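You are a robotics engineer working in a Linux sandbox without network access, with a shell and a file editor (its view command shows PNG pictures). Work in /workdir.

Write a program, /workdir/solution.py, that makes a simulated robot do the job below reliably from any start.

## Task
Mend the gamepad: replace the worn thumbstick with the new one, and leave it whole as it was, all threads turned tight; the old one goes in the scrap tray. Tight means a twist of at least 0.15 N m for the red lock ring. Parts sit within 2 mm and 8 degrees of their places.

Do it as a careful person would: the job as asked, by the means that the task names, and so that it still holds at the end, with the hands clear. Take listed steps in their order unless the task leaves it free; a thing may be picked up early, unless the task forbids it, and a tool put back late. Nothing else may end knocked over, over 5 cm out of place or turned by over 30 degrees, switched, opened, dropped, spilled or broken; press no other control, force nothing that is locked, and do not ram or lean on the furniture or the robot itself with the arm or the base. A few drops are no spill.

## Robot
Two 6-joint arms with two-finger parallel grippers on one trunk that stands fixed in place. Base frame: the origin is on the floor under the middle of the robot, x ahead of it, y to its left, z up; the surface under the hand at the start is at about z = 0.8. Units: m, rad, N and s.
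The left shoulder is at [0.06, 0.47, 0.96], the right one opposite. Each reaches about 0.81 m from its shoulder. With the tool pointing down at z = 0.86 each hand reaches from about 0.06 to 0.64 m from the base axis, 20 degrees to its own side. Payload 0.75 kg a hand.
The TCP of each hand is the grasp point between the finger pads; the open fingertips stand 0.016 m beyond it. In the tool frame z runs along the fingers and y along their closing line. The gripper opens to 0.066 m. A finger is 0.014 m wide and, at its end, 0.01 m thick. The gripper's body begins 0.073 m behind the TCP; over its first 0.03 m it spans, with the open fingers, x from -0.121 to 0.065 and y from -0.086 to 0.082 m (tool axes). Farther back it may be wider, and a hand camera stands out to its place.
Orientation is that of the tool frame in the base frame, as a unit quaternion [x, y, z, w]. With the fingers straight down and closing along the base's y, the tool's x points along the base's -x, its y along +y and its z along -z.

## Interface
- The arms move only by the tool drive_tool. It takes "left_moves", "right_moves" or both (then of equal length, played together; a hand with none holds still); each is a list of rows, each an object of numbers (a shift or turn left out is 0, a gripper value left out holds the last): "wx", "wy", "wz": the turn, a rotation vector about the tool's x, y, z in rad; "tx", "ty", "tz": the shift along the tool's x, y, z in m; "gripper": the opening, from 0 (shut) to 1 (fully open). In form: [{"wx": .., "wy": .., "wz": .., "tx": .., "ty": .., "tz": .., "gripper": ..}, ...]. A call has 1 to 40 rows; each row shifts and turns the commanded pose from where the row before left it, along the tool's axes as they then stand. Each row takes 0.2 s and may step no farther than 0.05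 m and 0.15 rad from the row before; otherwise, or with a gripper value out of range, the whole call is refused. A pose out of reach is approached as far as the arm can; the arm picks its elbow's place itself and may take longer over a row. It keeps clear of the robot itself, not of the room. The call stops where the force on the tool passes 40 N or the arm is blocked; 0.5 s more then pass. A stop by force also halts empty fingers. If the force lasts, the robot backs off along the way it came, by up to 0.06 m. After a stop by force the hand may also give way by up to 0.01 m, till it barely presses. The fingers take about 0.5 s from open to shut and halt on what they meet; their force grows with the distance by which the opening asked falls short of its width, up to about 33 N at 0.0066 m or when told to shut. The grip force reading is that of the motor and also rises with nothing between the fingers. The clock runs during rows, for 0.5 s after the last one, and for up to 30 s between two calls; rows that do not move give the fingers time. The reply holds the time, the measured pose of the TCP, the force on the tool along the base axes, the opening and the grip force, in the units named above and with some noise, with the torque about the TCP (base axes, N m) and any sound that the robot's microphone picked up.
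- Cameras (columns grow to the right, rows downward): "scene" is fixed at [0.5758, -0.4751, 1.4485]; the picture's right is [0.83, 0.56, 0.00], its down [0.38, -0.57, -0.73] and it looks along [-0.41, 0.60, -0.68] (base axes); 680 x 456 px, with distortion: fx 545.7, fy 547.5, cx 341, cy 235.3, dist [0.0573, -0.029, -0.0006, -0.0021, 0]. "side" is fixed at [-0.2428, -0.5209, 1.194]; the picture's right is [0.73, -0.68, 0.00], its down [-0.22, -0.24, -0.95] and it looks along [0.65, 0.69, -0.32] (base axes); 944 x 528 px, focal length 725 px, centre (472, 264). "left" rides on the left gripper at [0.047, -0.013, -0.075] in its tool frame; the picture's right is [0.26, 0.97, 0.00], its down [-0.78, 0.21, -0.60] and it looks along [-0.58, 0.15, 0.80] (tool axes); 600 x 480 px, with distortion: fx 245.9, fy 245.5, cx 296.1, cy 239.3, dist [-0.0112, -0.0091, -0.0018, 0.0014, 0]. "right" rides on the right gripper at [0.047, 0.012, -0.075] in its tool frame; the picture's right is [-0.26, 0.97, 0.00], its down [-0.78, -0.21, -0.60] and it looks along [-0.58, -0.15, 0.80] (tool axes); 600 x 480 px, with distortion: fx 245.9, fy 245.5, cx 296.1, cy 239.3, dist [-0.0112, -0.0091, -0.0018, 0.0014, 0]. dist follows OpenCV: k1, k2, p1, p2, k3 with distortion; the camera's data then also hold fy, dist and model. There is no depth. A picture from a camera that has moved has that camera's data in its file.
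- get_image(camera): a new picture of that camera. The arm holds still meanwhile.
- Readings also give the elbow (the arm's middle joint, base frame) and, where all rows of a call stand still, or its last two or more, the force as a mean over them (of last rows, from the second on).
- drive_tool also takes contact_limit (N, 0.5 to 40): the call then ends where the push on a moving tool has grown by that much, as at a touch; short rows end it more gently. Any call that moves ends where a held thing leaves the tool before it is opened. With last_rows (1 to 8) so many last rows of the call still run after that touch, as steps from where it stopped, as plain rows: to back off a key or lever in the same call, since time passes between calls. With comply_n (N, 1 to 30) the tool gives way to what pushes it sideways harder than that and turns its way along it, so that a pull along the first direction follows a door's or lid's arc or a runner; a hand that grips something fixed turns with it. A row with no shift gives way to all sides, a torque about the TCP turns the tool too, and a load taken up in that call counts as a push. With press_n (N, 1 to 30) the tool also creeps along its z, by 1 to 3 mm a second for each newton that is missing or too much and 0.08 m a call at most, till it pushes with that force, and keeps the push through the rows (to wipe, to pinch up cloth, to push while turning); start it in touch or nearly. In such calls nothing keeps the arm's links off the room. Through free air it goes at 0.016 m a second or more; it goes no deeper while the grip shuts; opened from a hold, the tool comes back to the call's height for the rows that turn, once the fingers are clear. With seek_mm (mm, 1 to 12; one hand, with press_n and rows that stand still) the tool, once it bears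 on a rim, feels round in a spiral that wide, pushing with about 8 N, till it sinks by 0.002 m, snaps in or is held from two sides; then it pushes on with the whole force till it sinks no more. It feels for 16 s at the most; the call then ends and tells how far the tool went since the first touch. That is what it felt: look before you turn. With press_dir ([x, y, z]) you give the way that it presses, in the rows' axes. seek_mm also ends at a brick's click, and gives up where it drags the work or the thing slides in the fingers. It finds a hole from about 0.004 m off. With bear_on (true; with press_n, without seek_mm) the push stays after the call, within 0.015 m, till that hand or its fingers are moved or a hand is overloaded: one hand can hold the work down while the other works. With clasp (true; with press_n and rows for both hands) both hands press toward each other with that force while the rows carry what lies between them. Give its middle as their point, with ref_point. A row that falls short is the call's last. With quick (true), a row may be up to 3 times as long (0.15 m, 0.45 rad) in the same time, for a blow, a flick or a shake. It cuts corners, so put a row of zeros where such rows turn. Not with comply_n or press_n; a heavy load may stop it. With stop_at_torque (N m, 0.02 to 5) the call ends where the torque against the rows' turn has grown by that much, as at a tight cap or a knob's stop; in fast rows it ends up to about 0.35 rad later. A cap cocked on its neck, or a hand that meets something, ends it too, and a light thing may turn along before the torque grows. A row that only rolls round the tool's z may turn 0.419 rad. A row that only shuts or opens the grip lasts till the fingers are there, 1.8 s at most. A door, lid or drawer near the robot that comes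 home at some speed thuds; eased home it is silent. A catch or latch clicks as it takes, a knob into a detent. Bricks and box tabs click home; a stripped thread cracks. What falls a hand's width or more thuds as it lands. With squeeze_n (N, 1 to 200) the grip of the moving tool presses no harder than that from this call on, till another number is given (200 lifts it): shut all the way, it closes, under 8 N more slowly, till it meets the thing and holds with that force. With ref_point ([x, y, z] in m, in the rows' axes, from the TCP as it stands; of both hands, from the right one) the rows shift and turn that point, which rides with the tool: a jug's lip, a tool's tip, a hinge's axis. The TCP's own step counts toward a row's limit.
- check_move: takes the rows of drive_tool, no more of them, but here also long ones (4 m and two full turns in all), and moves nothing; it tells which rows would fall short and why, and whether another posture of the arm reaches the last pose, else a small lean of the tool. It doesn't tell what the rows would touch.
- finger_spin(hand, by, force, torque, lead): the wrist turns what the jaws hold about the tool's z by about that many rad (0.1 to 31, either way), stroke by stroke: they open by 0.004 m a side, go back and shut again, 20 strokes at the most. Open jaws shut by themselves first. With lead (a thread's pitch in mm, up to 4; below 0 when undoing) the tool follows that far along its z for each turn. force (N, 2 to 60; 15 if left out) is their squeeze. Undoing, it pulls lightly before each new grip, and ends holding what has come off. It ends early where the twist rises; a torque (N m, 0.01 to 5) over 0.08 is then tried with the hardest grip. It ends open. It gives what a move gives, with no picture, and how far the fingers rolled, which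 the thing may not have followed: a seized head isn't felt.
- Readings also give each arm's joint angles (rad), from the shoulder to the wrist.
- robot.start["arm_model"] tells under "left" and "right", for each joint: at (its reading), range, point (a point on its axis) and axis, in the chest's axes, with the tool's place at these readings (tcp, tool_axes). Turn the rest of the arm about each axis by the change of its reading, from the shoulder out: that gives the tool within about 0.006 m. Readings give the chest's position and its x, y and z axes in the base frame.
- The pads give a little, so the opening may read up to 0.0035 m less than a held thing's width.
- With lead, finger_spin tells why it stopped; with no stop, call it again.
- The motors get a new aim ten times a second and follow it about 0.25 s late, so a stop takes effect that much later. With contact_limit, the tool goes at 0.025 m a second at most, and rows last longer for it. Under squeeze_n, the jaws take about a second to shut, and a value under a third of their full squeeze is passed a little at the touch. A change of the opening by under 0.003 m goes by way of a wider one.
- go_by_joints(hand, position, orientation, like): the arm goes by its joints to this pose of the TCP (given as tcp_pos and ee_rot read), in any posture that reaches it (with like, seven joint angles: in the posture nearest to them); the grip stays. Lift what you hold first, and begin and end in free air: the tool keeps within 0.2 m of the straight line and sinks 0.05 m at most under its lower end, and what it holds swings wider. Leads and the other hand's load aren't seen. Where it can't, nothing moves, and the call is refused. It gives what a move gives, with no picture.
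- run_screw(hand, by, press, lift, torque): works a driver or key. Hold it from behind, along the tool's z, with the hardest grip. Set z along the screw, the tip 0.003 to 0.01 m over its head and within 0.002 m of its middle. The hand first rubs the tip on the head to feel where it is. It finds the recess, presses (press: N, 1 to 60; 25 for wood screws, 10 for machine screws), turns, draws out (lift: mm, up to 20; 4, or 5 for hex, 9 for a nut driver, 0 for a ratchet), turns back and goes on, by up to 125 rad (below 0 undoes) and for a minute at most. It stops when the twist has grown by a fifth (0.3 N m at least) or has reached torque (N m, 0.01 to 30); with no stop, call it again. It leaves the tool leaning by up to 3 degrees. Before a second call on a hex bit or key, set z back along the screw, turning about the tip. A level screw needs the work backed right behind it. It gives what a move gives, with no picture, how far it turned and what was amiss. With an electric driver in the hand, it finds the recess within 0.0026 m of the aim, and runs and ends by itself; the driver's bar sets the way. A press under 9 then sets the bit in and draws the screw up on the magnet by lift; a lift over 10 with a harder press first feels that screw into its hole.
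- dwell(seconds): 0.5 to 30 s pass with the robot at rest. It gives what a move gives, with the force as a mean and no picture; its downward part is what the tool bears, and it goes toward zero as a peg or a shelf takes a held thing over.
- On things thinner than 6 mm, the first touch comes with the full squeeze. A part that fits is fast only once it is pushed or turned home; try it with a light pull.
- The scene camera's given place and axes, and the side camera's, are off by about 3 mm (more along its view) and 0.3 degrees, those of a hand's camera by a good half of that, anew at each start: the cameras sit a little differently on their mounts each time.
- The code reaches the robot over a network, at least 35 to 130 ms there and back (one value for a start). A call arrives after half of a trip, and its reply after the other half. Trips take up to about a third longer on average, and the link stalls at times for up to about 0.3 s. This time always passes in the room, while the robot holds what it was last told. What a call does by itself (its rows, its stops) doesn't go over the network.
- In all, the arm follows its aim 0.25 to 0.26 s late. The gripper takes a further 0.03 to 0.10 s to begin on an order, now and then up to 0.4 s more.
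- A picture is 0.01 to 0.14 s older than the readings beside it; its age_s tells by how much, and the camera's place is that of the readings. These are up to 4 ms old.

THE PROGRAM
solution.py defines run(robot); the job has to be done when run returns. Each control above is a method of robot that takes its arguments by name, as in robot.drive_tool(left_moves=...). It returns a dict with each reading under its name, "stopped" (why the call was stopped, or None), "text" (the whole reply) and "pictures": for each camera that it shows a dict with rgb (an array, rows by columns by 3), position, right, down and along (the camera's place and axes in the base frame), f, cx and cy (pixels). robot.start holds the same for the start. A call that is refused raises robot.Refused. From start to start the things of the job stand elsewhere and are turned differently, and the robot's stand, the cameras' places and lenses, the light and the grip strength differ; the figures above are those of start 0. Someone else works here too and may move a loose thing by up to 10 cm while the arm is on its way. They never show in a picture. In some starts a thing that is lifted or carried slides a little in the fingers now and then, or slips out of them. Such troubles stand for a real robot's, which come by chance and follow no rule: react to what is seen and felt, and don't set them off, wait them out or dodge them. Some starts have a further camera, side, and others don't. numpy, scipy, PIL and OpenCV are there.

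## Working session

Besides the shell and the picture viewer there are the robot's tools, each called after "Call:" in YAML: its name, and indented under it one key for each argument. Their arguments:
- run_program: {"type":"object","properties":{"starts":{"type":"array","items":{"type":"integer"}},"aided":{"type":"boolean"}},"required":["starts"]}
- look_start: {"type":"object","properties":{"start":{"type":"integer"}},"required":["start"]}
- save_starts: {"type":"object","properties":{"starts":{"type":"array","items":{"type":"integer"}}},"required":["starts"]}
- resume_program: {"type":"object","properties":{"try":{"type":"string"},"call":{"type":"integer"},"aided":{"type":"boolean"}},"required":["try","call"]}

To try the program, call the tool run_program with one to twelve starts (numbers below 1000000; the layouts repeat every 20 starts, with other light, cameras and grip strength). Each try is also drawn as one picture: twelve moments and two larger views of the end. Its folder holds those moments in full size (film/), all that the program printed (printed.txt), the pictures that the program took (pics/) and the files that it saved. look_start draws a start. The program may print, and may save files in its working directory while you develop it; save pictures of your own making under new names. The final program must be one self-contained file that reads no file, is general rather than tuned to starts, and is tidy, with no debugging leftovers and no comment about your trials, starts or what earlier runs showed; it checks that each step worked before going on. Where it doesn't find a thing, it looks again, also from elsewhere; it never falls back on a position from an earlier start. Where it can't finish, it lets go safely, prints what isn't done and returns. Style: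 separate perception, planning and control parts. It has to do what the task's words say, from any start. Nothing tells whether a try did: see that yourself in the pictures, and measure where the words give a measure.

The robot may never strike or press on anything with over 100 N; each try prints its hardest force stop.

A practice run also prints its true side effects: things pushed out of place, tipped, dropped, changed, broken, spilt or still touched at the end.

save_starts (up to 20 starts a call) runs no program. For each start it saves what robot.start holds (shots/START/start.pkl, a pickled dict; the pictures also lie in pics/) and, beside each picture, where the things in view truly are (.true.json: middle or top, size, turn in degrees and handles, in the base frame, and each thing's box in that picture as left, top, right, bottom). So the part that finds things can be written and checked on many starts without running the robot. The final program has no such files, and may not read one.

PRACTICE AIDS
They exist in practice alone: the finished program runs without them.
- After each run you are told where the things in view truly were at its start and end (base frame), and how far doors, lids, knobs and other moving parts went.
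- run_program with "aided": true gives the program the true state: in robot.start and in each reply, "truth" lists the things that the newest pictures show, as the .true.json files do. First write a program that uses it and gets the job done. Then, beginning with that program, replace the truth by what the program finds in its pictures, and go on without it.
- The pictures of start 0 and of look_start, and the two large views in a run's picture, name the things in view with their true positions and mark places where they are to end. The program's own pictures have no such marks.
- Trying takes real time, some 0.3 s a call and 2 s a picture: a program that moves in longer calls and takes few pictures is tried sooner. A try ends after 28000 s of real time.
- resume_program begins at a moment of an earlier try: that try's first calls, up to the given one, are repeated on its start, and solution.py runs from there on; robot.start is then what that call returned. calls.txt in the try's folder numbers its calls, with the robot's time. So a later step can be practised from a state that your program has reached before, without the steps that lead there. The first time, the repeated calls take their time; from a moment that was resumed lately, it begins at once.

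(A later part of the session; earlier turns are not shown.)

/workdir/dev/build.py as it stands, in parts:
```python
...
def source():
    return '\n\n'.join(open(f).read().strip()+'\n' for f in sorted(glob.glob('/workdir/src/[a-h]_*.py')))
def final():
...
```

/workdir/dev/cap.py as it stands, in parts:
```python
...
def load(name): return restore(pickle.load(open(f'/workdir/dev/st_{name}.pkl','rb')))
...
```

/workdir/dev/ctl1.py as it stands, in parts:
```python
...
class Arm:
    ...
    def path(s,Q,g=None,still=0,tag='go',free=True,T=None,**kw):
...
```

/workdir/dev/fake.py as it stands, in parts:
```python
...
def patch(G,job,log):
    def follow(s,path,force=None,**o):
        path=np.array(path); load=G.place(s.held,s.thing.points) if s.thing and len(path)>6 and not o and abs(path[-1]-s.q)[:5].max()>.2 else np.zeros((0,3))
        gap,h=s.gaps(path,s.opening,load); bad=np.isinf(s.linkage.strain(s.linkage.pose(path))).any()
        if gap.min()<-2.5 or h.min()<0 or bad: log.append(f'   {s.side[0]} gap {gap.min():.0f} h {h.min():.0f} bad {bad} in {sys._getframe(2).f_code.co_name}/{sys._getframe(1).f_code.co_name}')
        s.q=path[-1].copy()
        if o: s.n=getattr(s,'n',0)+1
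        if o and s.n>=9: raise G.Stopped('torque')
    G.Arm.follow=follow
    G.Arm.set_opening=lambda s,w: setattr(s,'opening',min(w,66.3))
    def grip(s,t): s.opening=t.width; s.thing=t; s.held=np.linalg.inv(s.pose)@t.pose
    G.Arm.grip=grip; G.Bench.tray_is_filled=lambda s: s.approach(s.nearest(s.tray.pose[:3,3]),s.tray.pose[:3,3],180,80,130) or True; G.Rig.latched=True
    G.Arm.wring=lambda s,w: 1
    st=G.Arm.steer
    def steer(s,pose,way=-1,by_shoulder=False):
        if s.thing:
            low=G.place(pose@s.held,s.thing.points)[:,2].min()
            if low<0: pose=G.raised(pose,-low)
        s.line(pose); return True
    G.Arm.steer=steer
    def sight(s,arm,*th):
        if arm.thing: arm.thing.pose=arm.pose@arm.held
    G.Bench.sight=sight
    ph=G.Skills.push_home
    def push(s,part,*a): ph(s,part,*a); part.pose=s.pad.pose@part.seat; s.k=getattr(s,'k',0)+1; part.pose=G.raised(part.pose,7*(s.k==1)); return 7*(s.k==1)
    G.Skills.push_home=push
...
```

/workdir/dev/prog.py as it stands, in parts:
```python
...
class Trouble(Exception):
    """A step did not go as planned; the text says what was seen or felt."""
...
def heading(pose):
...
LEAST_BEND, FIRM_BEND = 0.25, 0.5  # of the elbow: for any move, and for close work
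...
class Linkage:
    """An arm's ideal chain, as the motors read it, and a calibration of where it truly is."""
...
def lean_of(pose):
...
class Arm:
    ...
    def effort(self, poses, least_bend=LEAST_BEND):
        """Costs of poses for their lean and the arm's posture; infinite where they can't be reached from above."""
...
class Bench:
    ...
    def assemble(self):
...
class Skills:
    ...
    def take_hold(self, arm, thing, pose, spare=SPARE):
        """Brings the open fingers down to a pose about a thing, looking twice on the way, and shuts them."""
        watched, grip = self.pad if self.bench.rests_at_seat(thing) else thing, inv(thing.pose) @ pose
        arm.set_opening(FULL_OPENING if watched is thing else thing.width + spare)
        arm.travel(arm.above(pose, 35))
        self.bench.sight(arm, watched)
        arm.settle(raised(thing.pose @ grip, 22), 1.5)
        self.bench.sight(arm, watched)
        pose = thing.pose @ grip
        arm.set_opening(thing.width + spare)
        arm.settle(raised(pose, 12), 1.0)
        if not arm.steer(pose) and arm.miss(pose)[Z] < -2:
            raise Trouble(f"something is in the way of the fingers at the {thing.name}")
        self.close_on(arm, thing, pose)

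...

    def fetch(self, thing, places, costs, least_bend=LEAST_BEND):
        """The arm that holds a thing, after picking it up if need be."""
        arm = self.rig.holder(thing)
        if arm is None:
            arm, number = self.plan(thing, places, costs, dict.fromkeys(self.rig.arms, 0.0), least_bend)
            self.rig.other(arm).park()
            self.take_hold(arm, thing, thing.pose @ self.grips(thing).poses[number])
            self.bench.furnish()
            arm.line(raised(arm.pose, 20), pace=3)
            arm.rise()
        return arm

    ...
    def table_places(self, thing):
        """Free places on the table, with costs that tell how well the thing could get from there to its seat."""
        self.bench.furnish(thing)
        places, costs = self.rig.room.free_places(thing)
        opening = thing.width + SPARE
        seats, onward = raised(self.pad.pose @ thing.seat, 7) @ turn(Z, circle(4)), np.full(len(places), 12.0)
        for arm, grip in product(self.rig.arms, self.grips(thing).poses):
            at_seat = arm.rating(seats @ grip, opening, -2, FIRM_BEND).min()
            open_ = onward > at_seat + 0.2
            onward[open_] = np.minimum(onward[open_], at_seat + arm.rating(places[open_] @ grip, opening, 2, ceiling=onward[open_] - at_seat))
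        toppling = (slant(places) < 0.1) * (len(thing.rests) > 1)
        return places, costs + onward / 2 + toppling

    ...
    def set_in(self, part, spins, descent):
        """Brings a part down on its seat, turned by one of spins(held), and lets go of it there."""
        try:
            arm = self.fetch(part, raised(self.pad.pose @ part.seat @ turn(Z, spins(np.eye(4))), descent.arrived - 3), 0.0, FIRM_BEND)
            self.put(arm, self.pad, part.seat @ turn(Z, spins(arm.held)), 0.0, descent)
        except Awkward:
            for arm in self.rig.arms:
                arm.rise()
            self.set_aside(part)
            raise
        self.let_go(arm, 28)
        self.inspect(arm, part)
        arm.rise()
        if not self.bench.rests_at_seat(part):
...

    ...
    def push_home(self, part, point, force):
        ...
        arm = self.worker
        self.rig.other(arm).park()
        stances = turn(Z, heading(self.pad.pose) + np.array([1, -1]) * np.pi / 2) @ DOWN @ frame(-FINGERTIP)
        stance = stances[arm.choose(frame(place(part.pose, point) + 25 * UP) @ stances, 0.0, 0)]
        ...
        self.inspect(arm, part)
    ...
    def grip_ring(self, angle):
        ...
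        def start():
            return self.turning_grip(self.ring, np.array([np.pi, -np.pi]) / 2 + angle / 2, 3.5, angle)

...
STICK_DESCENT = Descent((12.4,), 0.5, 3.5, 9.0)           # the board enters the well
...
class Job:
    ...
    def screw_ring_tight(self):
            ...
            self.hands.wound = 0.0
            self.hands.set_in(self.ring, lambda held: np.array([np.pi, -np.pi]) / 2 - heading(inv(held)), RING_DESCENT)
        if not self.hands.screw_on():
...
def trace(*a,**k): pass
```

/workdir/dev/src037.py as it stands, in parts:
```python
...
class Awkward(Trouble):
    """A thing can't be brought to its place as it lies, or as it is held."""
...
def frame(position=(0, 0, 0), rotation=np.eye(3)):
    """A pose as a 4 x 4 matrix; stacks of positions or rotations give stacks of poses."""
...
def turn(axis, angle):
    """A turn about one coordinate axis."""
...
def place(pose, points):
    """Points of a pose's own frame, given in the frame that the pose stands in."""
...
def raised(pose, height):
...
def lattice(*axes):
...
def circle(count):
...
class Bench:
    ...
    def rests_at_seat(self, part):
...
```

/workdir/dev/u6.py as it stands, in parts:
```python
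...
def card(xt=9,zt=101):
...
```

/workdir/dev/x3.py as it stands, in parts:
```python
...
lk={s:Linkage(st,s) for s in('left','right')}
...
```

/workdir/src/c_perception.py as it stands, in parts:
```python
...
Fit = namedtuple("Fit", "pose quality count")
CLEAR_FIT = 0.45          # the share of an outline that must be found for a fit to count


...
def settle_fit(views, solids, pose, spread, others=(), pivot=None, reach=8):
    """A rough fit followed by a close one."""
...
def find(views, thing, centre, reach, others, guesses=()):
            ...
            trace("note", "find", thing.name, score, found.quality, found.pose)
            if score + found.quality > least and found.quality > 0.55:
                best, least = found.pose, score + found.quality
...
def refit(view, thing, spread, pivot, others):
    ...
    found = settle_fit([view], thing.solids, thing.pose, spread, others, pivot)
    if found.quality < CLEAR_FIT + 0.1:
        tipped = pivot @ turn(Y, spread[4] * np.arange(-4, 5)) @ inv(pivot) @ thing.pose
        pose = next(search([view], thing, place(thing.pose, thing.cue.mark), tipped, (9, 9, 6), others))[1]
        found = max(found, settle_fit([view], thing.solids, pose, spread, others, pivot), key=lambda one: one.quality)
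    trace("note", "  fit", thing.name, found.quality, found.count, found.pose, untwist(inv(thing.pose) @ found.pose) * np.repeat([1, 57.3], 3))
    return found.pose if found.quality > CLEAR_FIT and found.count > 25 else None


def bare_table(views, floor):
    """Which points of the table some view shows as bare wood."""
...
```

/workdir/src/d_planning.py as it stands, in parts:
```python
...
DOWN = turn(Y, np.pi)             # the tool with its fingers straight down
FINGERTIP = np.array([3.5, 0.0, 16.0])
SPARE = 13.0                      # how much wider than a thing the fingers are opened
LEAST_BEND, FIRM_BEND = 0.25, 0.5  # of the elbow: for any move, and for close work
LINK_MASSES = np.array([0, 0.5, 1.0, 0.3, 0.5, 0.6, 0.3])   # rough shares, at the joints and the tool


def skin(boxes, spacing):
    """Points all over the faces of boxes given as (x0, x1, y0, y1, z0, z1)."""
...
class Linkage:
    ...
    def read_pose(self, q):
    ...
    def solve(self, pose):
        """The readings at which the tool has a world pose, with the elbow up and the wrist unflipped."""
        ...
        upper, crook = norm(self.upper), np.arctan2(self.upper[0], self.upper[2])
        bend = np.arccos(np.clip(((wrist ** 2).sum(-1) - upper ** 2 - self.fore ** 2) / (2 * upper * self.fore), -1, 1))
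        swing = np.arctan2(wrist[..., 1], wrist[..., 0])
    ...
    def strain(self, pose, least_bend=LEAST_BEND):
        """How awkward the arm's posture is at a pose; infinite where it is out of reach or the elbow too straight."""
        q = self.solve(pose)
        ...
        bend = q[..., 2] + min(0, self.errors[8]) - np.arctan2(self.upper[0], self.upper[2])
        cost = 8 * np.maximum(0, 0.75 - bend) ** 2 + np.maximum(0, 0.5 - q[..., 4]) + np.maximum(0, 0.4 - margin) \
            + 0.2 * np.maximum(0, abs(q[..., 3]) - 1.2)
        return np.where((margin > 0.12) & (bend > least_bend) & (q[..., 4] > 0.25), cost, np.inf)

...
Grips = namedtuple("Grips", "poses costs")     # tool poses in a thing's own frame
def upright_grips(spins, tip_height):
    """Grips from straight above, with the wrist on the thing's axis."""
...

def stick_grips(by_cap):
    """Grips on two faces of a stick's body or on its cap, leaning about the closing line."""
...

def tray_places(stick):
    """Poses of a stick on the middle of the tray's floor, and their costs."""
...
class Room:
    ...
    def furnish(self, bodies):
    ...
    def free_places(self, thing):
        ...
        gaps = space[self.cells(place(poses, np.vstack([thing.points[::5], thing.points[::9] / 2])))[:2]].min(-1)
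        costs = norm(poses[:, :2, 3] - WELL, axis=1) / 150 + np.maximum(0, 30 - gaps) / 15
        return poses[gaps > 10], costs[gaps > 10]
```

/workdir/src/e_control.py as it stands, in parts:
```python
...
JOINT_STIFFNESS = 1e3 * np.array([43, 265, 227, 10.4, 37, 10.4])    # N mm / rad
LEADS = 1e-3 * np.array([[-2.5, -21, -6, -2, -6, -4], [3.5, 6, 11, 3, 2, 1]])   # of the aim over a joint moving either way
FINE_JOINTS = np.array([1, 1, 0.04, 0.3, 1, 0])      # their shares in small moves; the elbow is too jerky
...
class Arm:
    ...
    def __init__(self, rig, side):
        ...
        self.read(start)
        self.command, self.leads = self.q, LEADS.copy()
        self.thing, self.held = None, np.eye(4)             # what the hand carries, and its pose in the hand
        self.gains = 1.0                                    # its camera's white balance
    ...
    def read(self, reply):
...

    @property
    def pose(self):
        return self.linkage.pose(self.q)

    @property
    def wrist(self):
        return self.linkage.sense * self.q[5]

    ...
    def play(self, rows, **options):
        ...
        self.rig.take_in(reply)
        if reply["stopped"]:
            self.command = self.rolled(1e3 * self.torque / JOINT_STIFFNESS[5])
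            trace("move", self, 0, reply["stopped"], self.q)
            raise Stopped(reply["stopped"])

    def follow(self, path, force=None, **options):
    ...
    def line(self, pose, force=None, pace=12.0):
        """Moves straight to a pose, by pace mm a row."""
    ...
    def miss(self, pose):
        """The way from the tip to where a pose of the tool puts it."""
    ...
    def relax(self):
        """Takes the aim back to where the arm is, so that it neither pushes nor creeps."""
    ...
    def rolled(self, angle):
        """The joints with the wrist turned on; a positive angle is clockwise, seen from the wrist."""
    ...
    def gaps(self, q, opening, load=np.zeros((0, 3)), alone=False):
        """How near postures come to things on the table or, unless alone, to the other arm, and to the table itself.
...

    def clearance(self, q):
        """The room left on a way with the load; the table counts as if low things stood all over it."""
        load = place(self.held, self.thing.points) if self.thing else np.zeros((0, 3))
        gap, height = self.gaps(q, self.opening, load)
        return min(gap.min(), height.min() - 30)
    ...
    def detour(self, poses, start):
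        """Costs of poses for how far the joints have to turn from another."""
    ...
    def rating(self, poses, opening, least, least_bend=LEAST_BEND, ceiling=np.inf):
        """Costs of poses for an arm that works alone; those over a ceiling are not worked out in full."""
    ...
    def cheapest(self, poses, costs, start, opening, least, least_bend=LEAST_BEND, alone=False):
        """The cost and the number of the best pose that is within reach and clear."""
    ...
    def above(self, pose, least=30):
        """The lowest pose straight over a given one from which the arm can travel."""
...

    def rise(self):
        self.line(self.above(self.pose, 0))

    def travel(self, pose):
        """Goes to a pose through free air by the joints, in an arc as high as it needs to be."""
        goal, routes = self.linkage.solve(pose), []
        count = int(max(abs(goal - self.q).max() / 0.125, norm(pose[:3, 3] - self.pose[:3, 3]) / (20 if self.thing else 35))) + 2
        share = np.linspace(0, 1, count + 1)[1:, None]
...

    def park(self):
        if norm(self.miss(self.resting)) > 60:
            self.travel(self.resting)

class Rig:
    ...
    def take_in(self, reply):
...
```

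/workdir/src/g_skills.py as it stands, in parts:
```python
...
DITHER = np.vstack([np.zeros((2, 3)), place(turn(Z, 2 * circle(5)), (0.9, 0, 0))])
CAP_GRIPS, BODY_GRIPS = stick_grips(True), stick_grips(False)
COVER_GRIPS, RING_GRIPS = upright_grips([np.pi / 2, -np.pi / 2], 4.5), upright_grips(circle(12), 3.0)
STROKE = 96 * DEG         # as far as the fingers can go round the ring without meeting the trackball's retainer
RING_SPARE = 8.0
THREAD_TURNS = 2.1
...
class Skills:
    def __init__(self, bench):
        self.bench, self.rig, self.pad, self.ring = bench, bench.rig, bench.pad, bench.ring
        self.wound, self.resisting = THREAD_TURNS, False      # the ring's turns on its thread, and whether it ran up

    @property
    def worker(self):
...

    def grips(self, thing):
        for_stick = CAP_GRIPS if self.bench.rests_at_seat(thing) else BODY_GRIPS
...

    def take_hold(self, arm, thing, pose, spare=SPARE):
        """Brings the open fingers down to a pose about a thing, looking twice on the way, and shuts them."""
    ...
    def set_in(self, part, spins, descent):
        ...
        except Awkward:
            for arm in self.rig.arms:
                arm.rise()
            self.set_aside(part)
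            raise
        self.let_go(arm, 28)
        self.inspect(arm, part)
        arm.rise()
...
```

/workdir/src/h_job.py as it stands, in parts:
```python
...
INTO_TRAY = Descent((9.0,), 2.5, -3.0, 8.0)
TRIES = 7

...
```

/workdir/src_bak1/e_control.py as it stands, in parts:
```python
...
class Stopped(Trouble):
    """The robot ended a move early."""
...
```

```bash
cd /workdir; cp -r src src_bak5; python - <<'E'
import re
def sub(f,a,b,n=1):
    s=open('/workdir/src/'+f).read()
    assert s.count(a)>=1,(f,a)
    if n==1: assert s.count(a)==1,(f,a,s.count(a))
    open('/workdir/src/'+f,'w').write(s.replace(a,b))
# H
sub('c_perception.py','''CLEAR_FIT = 0.45          # the share of an outline that must be found for a fit to count
''','''CLEAR_FIT, SURE_FIT = 0.45, 0.55      # the share of an outline that is found in a fit that counts, and in one beyond doubt
''')
sub('c_perception.py','''found.quality > 0.55:''','''found.quality > SURE_FIT:''')
sub('c_perception.py','''    if found.quality < CLEAR_FIT + 0.1:
''','''    if found.quality < SURE_FIT:
''')
sub('c_perception.py','''key=lambda one: one.quality)
    trace(''','''key=lambda one: one.quality)
    for shift in 6 * np.vstack([np.eye(3), -np.eye(3)]):
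        if found.quality < CLEAR_FIT:
            other = settle_fit([view], thing.solids, frame(shift) @ thing.pose, spread, others, pivot, 12)
            found = other if other.quality > SURE_FIT else found
    trace(''')
# A, D
sub('d_planning.py','''LINK_MASSES = np.array([0, 0.5, 1.0, 0.3, 0.5, 0.6, 0.3])   # rough shares, at the joints and the tool
''','''LINK_MASSES = np.array([0, 0.5, 1.0, 0.3, 0.5, 0.6, 0.3])   # rough shares, at the joints and the tool
STAND_EDGE = np.array([170.0, 840.0])                       # x and z of the robot's own stand, in its base frame
HAND_BALLS, HAND_RADII = [(-21, 3, -110), (-8, 0, -40)], np.array([100, 65])    # what the robot keeps off its stand
''')
sub('d_planning.py','''(2 * upper * self.fore), -1, 1))''','''(2 * upper * self.fore), -1, 0.99))''')
sub('d_planning.py','''        """How awkward the arm's posture is at a pose; infinite where it is out of reach or the elbow too straight."""''',
'''        """How awkward the posture at a pose is; infinite out of reach, at the stand or with the elbow too straight."""''')
sub('d_planning.py','''        cost = 8 * np.maximum(0, 0.75 - bend) ** 2 +''','''        off_stand = norm(np.maximum(0, place(self.read_pose(q), HAND_BALLS)[..., ::2] - STAND_EDGE), axis=-1) > HAND_RADII
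        cost = 20 * np.maximum(0, 0.8 - bend) ** 2 +''')
sub('d_planning.py','''(q[..., 4] > 0.25), cost, np.inf)''','''(q[..., 4] > 0.25) & off_stand.all(-1), cost, np.inf)''')
sub('d_planning.py','''- WELL, axis=1) / 150 +''','''- WELL, axis=1) / 300 +''')
# C, G
s=open('/workdir/src/d_planning.py').read()
a=s.index('def stick_grips('); b=s.index('def tray_places(')
s=s[:a]+'''def leaning_grips(spins, leans, level, beyond, cost, lift=0.0):
    """Grips that lean either way about the closing line, with the fingertips so far beyond a level of the thing's axis.

    The lift keeps the corner of a leaning finger from dipping under that level.
    """
    lean, spin = lattice(np.union1d(leans, np.negative(leans)) * DEG, spins).reshape(-1, 2).T
    aims = frame((level + lift * abs(np.sin(2 * lean)))[:, None] * UP)
    return Grips(aims @ turn(Z, spin) @ turn(Y, lean) @ DOWN @ frame(beyond * UP - FINGERTIP), cost + 0.5 * abs(lean))


def joined(*grips):
    return Grips(*map(np.concatenate, zip(*grips)))


'''+s[b:]
open('/workdir/src/d_planning.py','w').write(s)

# B
sub('e_control.py','''LEADS = 1e-3 * np.array([[-2.5, -21, -6, -2, -6, -4], [3.5, 6, 11, 3, 2, 1]])''','''LEADS = 1e-3 * np.array([[-3, -28.5, -15.5, -2.5, -1.5, -2.5], [3, -1.5, 1.5, 2.5, 6.5, 2.5]])''')
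sub('e_control.py','''        self.command, self.leads = self.q, LEADS.copy()
''','''        self.command, self.in_step = self.q, False          # the joints' aim, and whether it is known exactly
        self.leads = LEADS.copy()
''')
sub('e_control.py','''        if reply["stopped"]:
            self.command = self.rolled(1e3 * self.torque / JOINT_STIFFNESS[5])
            trace("move", self, 0, reply["stopped"], self.q)
            raise Stopped(reply["stopped"])
''','''        reason = reply["stopped"] or next((line for line in reply["text"].splitlines() if "out of reach" in line), None)
        if reason:
            self.command, self.in_step = self.rolled(1e3 * self.torque / JOINT_STIFFNESS[5]), False
            trace("move", self, 0, reason, self.q)
            raise Stopped(reason)

    def get_in_step(self):
        """Sets the aim outright to where the arm is; rows only shift it."""
        command = self.q + self.leads.mean(0)
        pose = self.linkage.read_pose(command)
        with suppress(self.rig.robot.Refused):
            self.rig.take_in(self.rig.robot.go_by_joints(
                hand=self.side, position=(pose[:3, 3] / 1e3).tolist(), like=np.insert(command, 2, 0).tolist(),
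                orientation=Rotation.from_matrix(pose[:3, :3]).as_quat().tolist()))
            trace("note", "in step", self.side, 1e3 * (command - self.command), 1e3 * (command - self.q))
            self.command, self.in_step = command, True
''')
# E
sub('e_control.py','''    def clearance(self, q):''','''    def clearance(self, q, alone=False):''')
sub('e_control.py','''        gap, height = self.gaps(q, self.opening, load)''','''        gap, height = self.gaps(q, self.opening, load, alone)''')
sub('e_control.py','''    def rise(self):
        self.line(self.above(self.pose, 0))
''','''    def rise(self):
        """Goes straight up into free air."""
        goal = self.above(self.pose, 0)
        for _ in range(3):
            if self.miss(goal)[Z] > 5:
                self.line(goal)
''')
sub('e_control.py','''        goal, routes = self.linkage.solve(pose), []
''','''        if self.clearance(self.q, alone=True) < 0:
            self.rise()
        if not self.in_step:
            self.get_in_step()
        goal, routes = self.linkage.solve(pose), []
''')
sub('e_control.py','''    def park(self):
        if norm(self.miss(self.resting)) > 60:
''','''    @property
    def parked(self):
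        return norm(self.miss(self.resting)) < 60

    def park(self):
        if not self.parked:
''')
sub('h_job.py','''        for arm in self.rig.arms:
            arm.relax()
            thing = arm.thing
''','''        for arm in self.rig.arms:
            thing = arm.thing
            if arm.parked and not thing:
                continue
            arm.relax()
''')
sub('h_job.py','TRIES = 7','TRIES = 9')

# skills
sub('g_skills.py','''CAP_GRIPS, BODY_GRIPS = stick_grips(True), stick_grips(False)
COVER_GRIPS, RING_GRIPS = upright_grips([np.pi / 2, -np.pi / 2], 4.5), upright_grips(circle(12), 3.0)
''','''ACROSS = np.array([np.pi, -np.pi]) / 2        # the spins with which the fingers close along a thing's x
STICK_LEANS = (0, 15, 30, 45, 55, 75, 90, 105, 120)
CAP_GRIPS = leaning_grips(circle(4), STICK_LEANS[:5], 36.0, 8.0, 0.0)
BODY_GRIPS = leaning_grips(circle(4), STICK_LEANS, 17.0, 0.0, 0.0, lift=3.7)        # these stay over the well's rim
ROUGH_GRIPS = joined(BODY_GRIPS, leaning_grips(circle(4), STICK_LEANS, 14.5, 3.0, 0.4),
                     leaning_grips(circle(8), STICK_LEANS, 36.5, 4.0, 1.0))
SEATED_COVER_GRIPS = upright_grips(ACROSS, 4.5)
COVER_GRIPS = joined(SEATED_COVER_GRIPS, leaning_grips(ACROSS, (20, 38), 7.5, 3.0, 2.0))
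RING_GRIPS = joined(upright_grips(circle(12), 3.0), leaning_grips(circle(12), (20, 38), 5.8, 2.5, 2.0))
''')
sub('g_skills.py','''        self.wound, self.resisting = THREAD_TURNS, False      # the ring's turns on its thread, and whether it ran up
''','''        self.wound, self.resisting = THREAD_TURNS, False      # the ring's turns on its thread, and whether it ran up
        self.blocked = []                                     # poses of the hand that the fingers could not get to
''')
s=open('/workdir/src/g_skills.py').read()
a=s.index('    def grips(self'); b=s.index('    def take_hold(')
s=s[:a]+'''    def grips(self, thing, rough=False, loose=False):
        """The ways to hold a thing where it is, or where it lies loose; rough ones won't do for setting it in."""
        seated = self.bench.rests_at_seat(thing) and not loose
        if thing is self.ring:
            return RING_GRIPS
        if thing is self.bench.cover:
            return SEATED_COVER_GRIPS if seated else COVER_GRIPS
        return CAP_GRIPS if seated else ROUGH_GRIPS if rough else BODY_GRIPS

    # ---- picking up

    def plan(self, thing, grips, places, costs, surcharges, least=-2.0, least_bend=LEAST_BEND):
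        """The arm and the number of the grip that best suit both where a thing is and the places it may go to.

        surcharges holds for each arm a further cost of its grips; least is the room that the fingers need at the thing.
        """
        takes, opening, offers = thing.pose @ grips.poses, thing.width + SPARE, []
        self.bench.furnish(thing)
        for arm, surcharge in surcharges.items():
            own = grips.costs + surcharge + arm.rating(takes, opening, least) + 5 * repeats(takes, self.blocked)
            for number in np.argsort(own)[:min(10, np.isfinite(own).sum())]:
                puts = raised(places, 3) @ grips.poses[number]
                cost, best = arm.cheapest(puts, costs + own[number], takes[number], opening, -2, least_bend, alone=True)
                offers.append((cost + arm.detour(takes[number], arm.pose), arm, number, best))
        self.bench.furnish()
        cost, arm, number, best = min(offers, key=lambda offer: offer[0], default=(np.inf, None, None, None))
        if np.isinf(cost):
            raise Awkward(f"no hand can take the {thing.name} to its place")
        trace("note", "plan", thing.name, arm.side, cost, takes[number], places[best] @ grips.poses[number])
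        return arm, number

'''+s[b:]
open('/workdir/src/g_skills.py','w').write(s)
E
```

```text
(no output)
```

```bash
cd /workdir; python - <<'E'
def sub(f,a,b,n=1):
    s=open('/workdir/src/'+f).read()
    assert s.count(a)>=1,(f,a)
    if n==1: assert s.count(a)==1,(f,a,s.count(a))
    open('/workdir/src/'+f,'w').write(s.replace(a,b))
s=open('/workdir/src/g_skills.py').read()
a=s.index('    def grips(self'); b=s.index('    def take_hold(')
s=s[:a]+'''    def grips(self, thing, to_seat=False):
        """The ways to hold a thing: for setting it in, or else just for taking it from where it is."""
        seated = self.bench.rests_at_seat(thing) and not to_seat
        if thing is self.ring:
            return RING_GRIPS
        if thing is self.bench.cover:
            return SEATED_COVER_GRIPS if seated else COVER_GRIPS
        return CAP_GRIPS if seated else BODY_GRIPS if to_seat else ROUGH_GRIPS

    # ---- picking up

    def plan(self, thing, places, costs, surcharges, to_seat=False):
        """The arm and the number of the grip that best suit both where a thing is and the places it may go to.

        surcharges holds for each arm a further cost of its grips. Only to move a thing aside may the fingers brush others.
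        """
        grips, opening, offers = self.grips(thing, to_seat), thing.width + SPARE, []
        takes, least_bend = thing.pose @ grips.poses, FIRM_BEND if to_seat else LEAST_BEND
        self.bench.furnish(thing)
        for arm, surcharge in surcharges.items():
            own = arm.rating(takes, opening, -2 if self.bench.rests_at_seat(thing) else 0)
            if not to_seat:
                own = np.minimum(own, 6 + arm.rating(takes, opening, -4))
            own += grips.costs + surcharge + 5 * repeats(takes, self.blocked)
            for number in np.argsort(own)[:min(10, np.isfinite(own).sum())]:
                puts = raised(places, 3) @ grips.poses[number]
                cost, best = arm.cheapest(puts, costs + own[number], takes[number], opening, -2, least_bend, alone=True)
                offers.append((cost + arm.detour(takes[number], arm.pose), arm, number, best))
        self.bench.furnish()
        cost, arm, number, best = min(offers, key=lambda offer: offer[0], default=(np.inf, None, None, None))
        if np.isinf(cost):
            raise Awkward(f"no hand can take the {thing.name} to its place")
        trace("note", "plan", thing.name, arm.side, cost, takes[number], places[best] @ grips.poses[number])
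        return arm, number

'''+s[b:]
open('/workdir/src/g_skills.py','w').write(s)
sub('g_skills.py','''            raise Trouble(f"something is in the way of the fingers at the {thing.name}")''','''            self.blocked.append(pose)
            arm.rise()
            raise Awkward(f"something is in the way of the fingers at the {thing.name}")''')
sub('g_skills.py','''def fetch(self, thing, places, costs, least_bend=LEAST_BEND):''','''def fetch(self, thing, places, costs, to_seat=False):''')
sub('g_skills.py','''dict.fromkeys(self.rig.arms, 0.0), least_bend)''','''dict.fromkeys(self.rig.arms, 0.0), to_seat)''')
sub('g_skills.py','''self.take_hold(arm, thing, thing.pose @ self.grips(thing).poses[number])''','''self.take_hold(arm, thing, thing.pose @ self.grips(thing, to_seat).poses[number])''')
sub('g_skills.py','''            arm = self.fetch(part, raised(self.pad.pose @ part.seat @ turn(Z, spins(np.eye(4))), descent.arrived - 3), 0.0, FIRM_BEND)
''','''            seats = raised(self.pad.pose @ part.seat @ turn(Z, spins(np.eye(4))), descent.arrived - 3)
            arm = self.fetch(part, seats, 0.0, to_seat=True)
''')
sub('g_skills.py','''        for arm, grip in product(self.rig.arms, self.grips(thing).poses):
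            at_seat = arm.rating(seats @ grip, opening, -2, FIRM_BEND).min()
''','''        for arm, (grip, cost) in product(self.rig.arms, zip(*self.grips(thing, to_seat=True))):
            at_seat = cost + arm.rating(seats @ grip, opening, -2, FIRM_BEND).min()
''')
sub('g_skills.py','''np.array([np.pi, -np.pi]) / 2 + angle / 2''','''ACROSS + angle / 2''')
sub('g_skills.py','''heading(self.pad.pose) + np.array([1, -1]) * np.pi / 2)''','''heading(self.pad.pose) + ACROSS)''')
sub('h_job.py','''np.array([np.pi, -np.pi]) / 2 - heading''','''ACROSS - heading''')
sub('d_planning.py','''def tray_places(''','''def repeats(poses, earlier):
    """For each pose of the tool, how many earlier ones put the fingers in much the same place."""
    earlier = np.reshape(earlier, (-1, 4, 4))
    near = norm(place(poses, FINGERTIP)[:, None] - place(earlier, FINGERTIP), axis=-1) < 7
    return (near & (abs(poses[:, :3, Y] @ earlier[:, :3, Y].T) > 0.94)).sum(1)


def tray_places(''')
E
python dev/build.py lib; cat > dev/y1.py <<'E'
import sys; sys.path.insert(0,'/workdir/dev')
from cap import *
import prog
prog.trace=lambda k,*a: print(*[x if not isinstance(x,np.ndarray) else (x[:3,3].round(),round(lean_of(x)*57.3)) for x in a])
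J,V=load('s139'); b=J.bench; th=b.new; H=J.hands
for part,desc in ((b.new,STICK_DESCENT),):
    seats = raised(b.pad.pose @ part.seat @ turn(Z, circle(4)), desc.arrived - 3)
    try: print(H.plan(part,seats,0.,dict.fromkeys(J.rig.arms,0.),True))
    except Awkward as e: print(e)
t=time.time(); places,costs=H.table_places(th); print(time.time()-t)
for k in range(3):
    arm,n=H.plan(th,places,costs,dict.fromkeys(J.rig.arms,0.)); print(time.time()-t,n,len(BODY_GRIPS.poses))
    P=th.pose@ROUGH_GRIPS.poses[n]; b.furnish(th); print(arm.gaps(arm.linkage.solve(P),32.5,alone=True)); H.blocked.append(P)
# stand keep-out against the probe
D=pickle.load(open('/tmp/D.pkl','rb')) if __import__('os').path.exists('/tmp/D.pkl') else None
E
python dev/y1.py; python dev/x3.py >/dev/null; python - <<'E'
import sys; sys.path.insert(0,'/workdir/dev')
from dv import *
st=start(2); lk={s:Linkage(st,s) for s in('left','right')}
D=pickle.load(open('/tmp/D.pkl','rb')); bad=np.array([d[2] for d in D])
L=np.array([lk[s].read_pose(q) for s,q,b in D])
m=(norm(np.maximum(0, place(L, HAND_BALLS)[..., ::2] - STAND_EDGE), axis=-1) - HAND_RADII).min(-1)
print(bad.sum(),np.sort(m[bad])[::-1][:12],(m[~bad]<0).sum(),len(m))
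E
```

```text
no hand can take the new thumbstick to its place
4.149444341659546
plan new thumbstick right 4.959712440382815 (array([ -39., -111.,   28.]), 23) (array([  15., -135.,   27.]), 15)
5.614306926727295 54 68
(np.float64(1.0833333333333333), np.float64(12.359440218884842))
plan new thumbstick right 9.959712440382814 (array([ -39., -111.,   28.]), 23) (array([  15., -135.,   27.]), 15)
7.336720705032349 54 68
(np.float64(1.0833333333333333), np.float64(12.359440218884842))
plan new thumbstick left 10.181608126780018 (array([-44., -92.,  37.]), 3) (array([ 90., 216.,  22.]), 35)
9.022278070449829 236 68
(np.float64(-3.0), np.float64(20.99454382217133))
162 [ -1.09  -3.01  -3.49  -6.05  -6.34  -6.63  -6.64  -7.52  -8.11  -9.88  -9.94 -10.71] 207 4438
```

```bash
cd /workdir; python - <<'E'
def sub(f,a,b,n=1):
    s=open('/workdir/src/'+f).read()
    assert s.count(a)==1,(f,a,s.count(a))
    open('/workdir/src/'+f,'w').write(s.replace(a,b))
sub('g_skills.py','''ROUGH_GRIPS = joined(BODY_GRIPS, leaning_grips(circle(4), STICK_LEANS, 14.5, 3.0, 0.4),
                     leaning_grips(circle(8), STICK_LEANS, 36.5, 4.0, 1.0))
''','''ROUGH_GRIPS = joined(BODY_GRIPS, leaning_grips(circle(4), STICK_LEANS, 14.5, 0.0, 0.2),
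                     leaning_grips(circle(4), STICK_LEANS, 12.0, -2.0, 0.4), leaning_grips(circle(8), STICK_LEANS, 36.5, 3.0, 1.0))
''')
E
python dev/build.py lib; python dev/y1.py; (python dev/fake.py 0 1 2 3 4 5 6 7 8 9 > /tmp/f1.txt 2>&1 &) ; python dev/fake.py 10 11 12 13 14 15 16 17 18 19 > /tmp/f2.txt 2>&1; sleep 20; cat /tmp/f1.txt /tmp/f2.txt | grep -v hold | cut -c1-110
```

```text
no hand can take the new thumbstick to its place
3.751391887664795
plan new thumbstick left 3.4250191633438987 (array([ -40., -109.,   28.]), 3) (array([ 90., 196.,  25.]), 35)
5.079787969589233 118 68
(np.float64(0.6666666666666666), np.float64(11.569010417025375))
plan new thumbstick left 8.425019163343897 (array([ -40., -109.,   28.]), 3) (array([ 90., 196.,  25.]), 35)
6.612356185913086 118 68
(np.float64(0.6666666666666666), np.float64(11.569010417025375))
plan new thumbstick left 10.098129433744857 (array([-44., -92.,  38.]), 3) (array([ 90., 216.,  23.]), 35)
8.115045070648193 304 68
(np.float64(-2.3333333333333335), np.float64(21.99343579665956))
Traceback (most recent call last):
  File "/workdir/dev/fake.py", line 71, in <module>
    try: getattr(job,s)()
         ~~~~~~~~~~~~~~^^
  File "sol", line 1875, in remove_cover
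  File "sol", line 1657, in pull_off
  File "sol", line 1255, in park
  File "sol", line 1232, in travel
  File "sol", line 996, in get_in_step
AttributeError: 'types.SimpleNamespace' object has no attribute 'Refused'
Traceback (most recent call last):
  File "/workdir/dev/fake.py", line 71, in <module>
    try: getattr(job,s)()
         ~~~~~~~~~~~~~~^^
  File "sol", line 1875, in remove_cover
  File "sol", line 1657, in pull_off
  File "sol", line 1255, in park
  File "sol", line 1232, in travel
  File "sol", line 996, in get_in_step
AttributeError: 'types.SimpleNamespace' object has no attribute 'Refused'
```

```bash
cd /workdir; sed -i 's/    G.Arm.follow=follow/    G.Arm.follow=follow; G.Arm.get_in_step=lambda s: None/' dev/fake.py; export OMP_NUM_THREADS=1 OPENBLAS_NUM_THREADS=1; (python dev/fake.py 0 1 2 3 4 5 6 7 8 9 > /tmp/f1.txt 2>&1 &) ; python dev/fake.py 10 11 12 13 14 15 16 17 18 19 > /tmp/f2.txt 2>&1; sleep 20; cat /tmp/f1.txt /tmp/f2.txt | grep -v hold | cut -c1-100 | sed 's/  */ /g' | awk '/^layout/{printf "\n"} {printf "%s |",$0}' | sed 's/plan //g;s/thumbstick//g;s/lock //g;s/lean //g'
```

```text
layout 0 cpu 16 | cover left 2.2 0/0 to [-45. 180. 20.] | worn  right 2.6 45/25 to [ -31. -243. 48.] | r gap -3 h 44 bad False in draw_out/line | new  left 0.1 0/0 to [-0. 22. 55.] | ring left 0.0 0/0 to [ 0. 26. 51.] | cover left 0.1 0/0 to [ 0. 0. 54.] |
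layout 1 cpu 16 | cover left 2.3 0/0 to [120. 45. 20.] | worn  right 2.5 30/30 to [ -31. -255. 45.] | r gap -3 h 44 bad False in draw_out/line | new  left 0.1 0/0 to [ 3. 26. 55.] | ring left 0.0 0/0 to [ 0. 26. 51.] | cover left 0.1 0/0 to [ 0. 0. 54.] |
layout 2 cpu 21 | cover left 2.3 0/0 to [120. 45. 20.] | worn  right 2.5 30/30 to [ -31. -255. 45.] | r gap -3 h 44 bad False in draw_out/line | new  right 10.9 35/35 to [104. -60. 25.] | r gap -4 h 7 bad False in steer/line | r gap -4 h 7 bad False in release/relax | AWK plug_in_new_stick no hand can take the new  to its place | new  left 9.7 35/35 to [105. 150. 27.] | l gap -6 h 31 bad False in settle/line | FAIL plug_in_new_stick: no hand can take the new  to its place set_in/fetch/|
layout 3 cpu 10 | cover left 4.1 0/0 to [-15. 180. 20.] | worn  left 5.2 30/30 to [ -31. -247. 49.] | l gap -3 h 44 bad False in draw_out/line | r gap 18 h 39 bad True in pull_off/line | new  left 0.1 0/0 to [-0. 22. 55.] | ring left 0.1 0/0 to [ 0. 26. 51.] | cover left 0.1 0/0 to [ 0. 0. 54.] |
layout 4 cpu 16 | cover left 2.5 0/0 to [-30. 180. 20.] | worn  right 2.5 30/30 to [ -31. -255. 45.] | r gap -3 h 44 bad False in draw_out/line | new  left 0.6 15/15 to [-8. 26. 55.] | ring left 0.1 0/0 to [ 0. 26. 51.] | cover left 0.3 0/0 to [ 0. 0. 54.] |
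layout 5 cpu 19 | cover left 2.3 0/0 to [ 0. 150. 20.] | r gap 1 h 17 bad True in steer/line | r gap 1 h 17 bad True in press/line | worn  right 2.2 30/30 to [ -31. -249. 49.] | r gap -3 h 44 bad False in draw_out/line | new  left 0.2 0/0 to [ 3. 26. 55.] | ring left 0.0 0/0 to [ 0. 26. 51.] | cover left 0.1 0/0 to [ 0. 0. 54.] |
layout 6 cpu 21 | cover left 4.1 0/0 to [120. 120. 20.] | worn  right 2.4 30/30 to [ -31. -249. 49.] | r gap -3 h 44 bad False in draw_out/line | new  left 0.1 0/0 to [ 3. 26. 55.] | ring left 0.1 0/0 to [ 0. 26. 51.] | cover left 1.3 0/0 to [ 0. 0. 54.] |
layout 7 cpu 13 | cover left 2.1 0/0 to [ 0. 150. 20.] | worn  right 2.7 45/25 to [ -31. -243. 48.] | r gap -3 h 44 bad False in draw_out/line | new  left 0.2 0/0 to [ 3. 26. 55.] | ring left 0.1 0/0 to [ 0. 26. 51.] | cover left 0.1 0/0 to [ 0. 0. 54.] |
layout 8 cpu 19 | cover left 2.8 0/0 to [120. 45. 20.] | r gap -0 h 17 bad True in steer/line | r gap -0 h 17 bad True in press/line | worn  right 2.2 30/30 to [ -31. -249. 49.] | r gap -3 h 44 bad False in draw_out/line | new  left 0.4 15/15 to [ 0. 27. 57.] | ring left 0.1 0/0 to [ 0. 26. 51.] | cover left 0.1 0/0 to [ 0. 0. 54.] |
layout 9 cpu 15 | cover left 2.3 0/0 to [120. 45. 20.] | worn  right 2.9 45/25 to [ -34. -243. 48.] | r gap -3 h 44 bad False in draw_out/line | new  left 0.3 15/15 to [-0. 18. 55.] | ring left 0.0 0/0 to [ 0. 26. 51.] | cover left 0.1 0/0 to [ 0. 0. 54.] |
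layout 10 cpu 16 | cover left 2.2 0/0 to [ 0. 150. 20.] | worn  right 2.3 30/30 to [ -31. -255. 45.] | r gap -3 h 44 bad False in draw_out/line | new  left 0.1 0/0 to [ 3. 26. 55.] | ring left 0.1 0/0 to [ 0. 26. 51.] | cover left 0.1 0/0 to [ 0. 0. 54.] |
layout 11 cpu 13 | cover left 2.1 0/0 to [-15. 180. 20.] | worn  right 3.0 45/25 to [ -30. -249. 46.] | r gap -3 h 28 bad False in draw_out/line | new  left 1.0 30/30 to [ 0. 37. 54.] | ring left 0.1 0/0 to [ 0. 26. 51.] | cover left 0.1 0/0 to [ 0. 0. 54.] |
layout 12 cpu 19 | cover left 2.3 0/0 to [-30. 180. 20.] | r gap 1 h 17 bad True in steer/line | r gap 1 h 17 bad True in press/line | worn  right 2.2 30/30 to [ -31. -249. 49.] | r gap -3 h 44 bad False in draw_out/line | new  right 0.4 15/15 to [-0. 18. 55.] | ring left 0.0 0/0 to [ 0. 26. 51.] | cover left 0.1 0/0 to [ 0. 0. 54.] |
layout 13 cpu 21 | cover left 3.5 0/0 to [ 0. 180. 20.] | worn  right 2.2 30/30 to [ -31. -249. 49.] | r gap -3 h 44 bad False in draw_out/line | new  left 0.2 0/0 to [-3. 26. 55.] | ring left 0.1 0/0 to [ 0. 26. 51.] | cover left 0.1 0/0 to [ 0. 0. 54.] |
layout 14 cpu 10 | cover left 2.3 0/0 to [120. 45. 20.] | worn  left 4.4 30/30 to [ -31. -241. 45.] | l gap -3 h 44 bad False in draw_out/line | new  left 0.1 0/0 to [ 3. 26. 55.] | ring left 0.1 0/0 to [ 0. 26. 51.] | cover left 0.1 0/0 to [ 0. 0. 54.] |
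layout 15 cpu 16 | cover left 2.3 0/0 to [-45. 180. 20.] | worn  right 2.3 30/30 to [ -31. -255. 45.] | r gap -3 h 44 bad False in draw_out/line | new  left 0.3 15/15 to [-1. 26. 57.] | ring left 0.0 0/0 to [ 0. 26. 51.] | cover left 0.1 0/0 to [ 0. 0. 54.] |
layout 16 cpu 15 | cover left 2.2 0/0 to [ 0. 150. 20.] | worn  left 4.6 30/30 to [ -31. -249. 49.] | l gap -3 h 44 bad False in draw_out/line | new  left 2.8 15/15 to [ 15. 231. 25.] | AWK plug_in_new_stick no hand can take the new  to its place | new  left 1.5 45/45 to [-14. 26. 52.] | ring left 0.0 0/0 to [ 0. 26. 51.] | cover left 0.1 0/0 to [ 0. 0. 54.] |
layout 17 cpu 20 | cover left 3.5 0/0 to [120. 75. 20.] | worn  right 2.3 30/30 to [ -31. -249. 49.] | r gap -3 h 44 bad False in draw_out/line | new  right 0.3 15/15 to [-8. 26. 55.] | ring left 0.1 0/0 to [ 0. 26. 51.] | cover left 0.1 0/0 to [ 0. 0. 54.] |
layout 18 cpu 19 | cover left 2.2 0/0 to [-30. 180. 20.] | worn  right 2.2 30/30 to [ -31. -249. 49.] | r gap -3 h 44 bad False in draw_out/line | new  left 0.4 0/0 to [-3. 26. 55.] | ring left 0.1 0/0 to [ 0. 26. 51.] | cover left 0.1 0/0 to [ 0. 0. 54.] |
layout 19 cpu 16 | cover left 2.9 0/0 to [ 0. 150. 20.] | r gap -5 h 17 bad False in steer/line | r gap -5 h 17 bad False in press/line | worn  right 2.3 30/30 to [ -31. -255. 45.] | r gap -3 h 44 bad False in draw_out/line | new  right 1.8 26/30 to [-0. 21. 58.] | ring left 0.1 0/0 to [ 0. 26. 51.] | cover left 0.1 0/0 to [ 0. 0. 54.] |
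```

```bash
cd /workdir; grep -h "plan new" runs/036_start102/trace.txt runs/037_start122/trace.txt runs/037_start142/trace.txt; cat > dev/y3.py <<'E'
import sys; sys.path.insert(0,'/workdir/dev')
from cap import *
import prog
prog.trace=lambda k,*a: print(*[x if not isinstance(x,np.ndarray) else (x[:3,3].round(),round(lean_of(x)*57.3)) for x in a])
J,V=load(sys.argv[1]); b=J.bench; th=b.new; H=J.hands
print([t.name for t in b.mounted],th.pose[:3,3],th.pose[:3,2],b.card.pose[:3,3],heading(b.card.pose)*57.3,b.block.pose[:3,3], inv(J.rig.left.linkage.base)[:3,3])
b.mounted=[]; b.assemble()
b.furnish(th)
leans=np.union1d(STICK_LEANS,np.negative(STICK_LEANS))
for k,g in enumerate(BODY_GRIPS.poses):
    P=th.pose@g
    for arm in J.rig.arms:
        if np.isfinite(arm.effort(P)):
            gap,h=arm.gaps(arm.linkage.solve(P),32.5,alone=True)
            seats = raised(b.pad.pose @ th.seat @ turn(Z, circle(4)), 9)@g
            if h>0: print(k,arm.side,'lean',leans[k//4],'world',round(lean_of(P)*57.3),'eff',arm.effort(P).round(1),'gap',gap.round(1),h.round(1),'seat',arm.effort(seats,FIRM_BEND).round(1),arm.gaps(arm.linkage.solve(seats),32.5,alone=True)[0].round(1))
E
python dev/y3.py s102
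```

```text
299 plan new thumbstick left 3.98 [   7.4 -163.    25.8] h34.7 s175.6 [ 68.5 135.   26.4] h-0.0 s180.0
390 plan new thumbstick left 1.28 [ 69.6 123.   24.2] h-1.1 s137.8 [-13.4  26.1  47.7] h0.7 s135.2
459 plan new thumbstick left 0.07 [-1.2 24.8 59.6] h99.5 s176.8 [-1.1 21.2 54.5] h89.5 s179.9
296 plan new thumbstick left 4.72 [   7.5 -163.3   27. ] h34.7 s177.2 [ 68.5 135.   26.4] h-0.0 s180.0
364 plan new thumbstick left 1.26 [ 85.2 133.9  24.1] h1.9 s137.6 [-13.2  25.3  48.6] h0.3 s134.7
['worn thumbstick', 'lock ring', 'cover'] [0. 0. 0.] [0. 0. 1.] [  80.95 -209.92   -0.42] -2.0982816517866842 [ -38.14 -152.     -0.15] [316.72  98.34 801.13]
17 right lean -55 world 55 eff 0.7 gap -10.7 8.3 seat [0.7 inf inf inf] [ 3.9  1.7  6.5 10. ]
18 left lean -55 world 55 eff 1.0 gap -8.8 8.3 seat [0.8 0.6 0.6 inf] [10.   9.7 10.   3.9]
19 left lean -55 world 55 eff 0.7 gap -10.7 8.3 seat [0.6 0.6 inf 0.8] [ 9.7 10.   3.9 10. ]
20 left lean -45 world 45 eff 0.4 gap -4.4 16.8 seat [0.4 0.7 0.4 0.4] [10.5 10.5 10.5 10.5]
20 right lean -45 world 45 eff 0.9 gap -4.4 16.8 seat [inf 0.4 inf inf] [10.5 10.5  3.5 15.5]
21 right lean -45 world 45 eff 0.5 gap -5.2 16.8 seat [0.4 inf inf inf] [10.5  3.5 15.5 10.5]
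22 left lean -45 world 45 eff 0.5 gap -4.4 16.8 seat [0.4 0.4 0.4 0.7] [10.5 10.5 10.5 10.5]
23 left lean -45 world 45 eff 0.4 gap -5.8 16.8 seat [0.4 0.4 0.7 0.4] [10.5 10.5 10.5 10.5]
24 left lean -30 world 30 eff 0.2 gap -4.4 17.5 seat [0.2 0.2 0.2 0.2] [10.5 10.5 10.5 10.5]
24 right lean -30 world 30 eff 2.2 gap -4.4 17.5 seat [inf 0.2 inf inf] [10.5 10.5  7.5 13.4]
25 left lean -30 world 30 eff 0.2 gap -3.7 17.5 seat [0.2 0.2 0.2 0.2] [10.5 10.5 10.5 10.5]
25 right lean -30 world 30 eff 0.2 gap -3.7 17.5 seat [0.2 inf inf inf] [10.5  7.5 13.4 10.5]
26 left lean -30 world 30 eff 0.2 gap -4.4 17.5 seat [0.2 0.2 0.2 0.2] [10.5 10.5 10.5 10.5]
27 left lean -30 world 30 eff 0.2 gap -4.4 17.5 seat [0.2 0.2 0.2 0.2] [10.5 10.5 10.5 10.5]
28 left lean -15 world 15 eff 0.0 gap -5.2 17.4 seat [0. 0. 0. 0.] [10.5 10.5 10.5 10.5]
29 left lean -15 world 15 eff 0.1 gap -2.3 17.4 seat [0. 0. 0. 0.] [10.5 10.5 10.5 10.5]
29 right lean -15 world 15 eff 0.8 gap -2.3 17.4 seat [inf inf inf inf] [10.5  7.5  4.5  3.7]
30 left lean -15 world 15 eff 0.0 gap -5.2 17.4 seat [0. 0. 0. 0.] [10.5 10.5 10.5 10.5]
31 left lean -15 world 15 eff 0.0 gap -2.3 17.4 seat [0. 0. 0. 0.] [10.5 10.5 10.5 10.5]
32 left lean 0 world 0 eff 0.0 gap -5.2 17.0 seat [0. 0. 0. 0.] [10.5 10.5 10.5 10.5]
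33 left lean 0 world 0 eff 0.0 gap -2.3 17.0 seat [0. 0. 0. 0.] [10.5 10.5 10.5 10.5]
34 left lean 0 world 0 eff 0.0 gap -5.2 17.0 seat [0. 0. 0. 0.] [10.5 10.5 10.5 10.5]
35 left lean 0 world 0 eff 0.0 gap -2.3 17.0 seat [0. 0. 0. 0.] [10.5 10.5 10.5 10.5]
36 left lean 15 world 15 eff 0.0 gap -5.2 17.4 seat [0. 0. 0. 0.] [10.5 10.5 10.5 10.5]
37 left lean 15 world 15 eff 0.0 gap -3.0 17.4 seat [0. 0. 0. 0.] [10.5 10.5 10.5 10.5]
38 left lean 15 world 15 eff 0.0 gap -5.2 17.4 seat [0. 0. 0. 0.] [10.5 10.5 10.5 10.5]
39 left lean 15 world 15 eff 0.0 gap -3.7 17.4 seat [0. 0. 0. 0.] [10.5 10.5 10.5 10.5]
39 right lean 15 world 15 eff 0.5 gap -3.7 17.4 seat [inf inf inf inf] [10.5  7.   4.5  3.7]
40 left lean 30 world 30 eff 0.2 gap -4.4 17.5 seat [0.2 0.2 0.2 0.2] [10.5 10.5 10.5 10.5]
41 left lean 30 world 30 eff 0.2 gap -4.4 17.5 seat [0.2 0.2 0.2 0.2] [10.5 10.5 10.5 10.5]
42 right lean 30 world 30 eff 2.0 gap -4.4 17.5 seat [inf 0.2 inf inf] [10.5 10.5  7.5 13.1]
43 left lean 30 world 30 eff 0.2 gap -3.7 17.5 seat [0.2 0.2 0.2 0.2] [10.5 10.5 10.5 10.5]
43 right lean 30 world 30 eff 0.2 gap -3.7 17.5 seat [0.2 inf inf inf] [10.5  7.5 13.1 10.5]
44 left lean 45 world 45 eff 0.5 gap -5.2 0.4 seat [0.4 0.4 inf 0.8] [10.  -5.5 10.   1.6]
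45 left lean 45 world 45 eff 0.4 gap -5.8 0.4 seat [0.4 inf 0.8 0.4] [-5.5 10.   1.6 10. ]
47 right lean 45 world 45 eff 0.5 gap -11.5 0.4 seat [0.4 inf inf inf] [ 1.6  3.5 -4.8 10. ]
```

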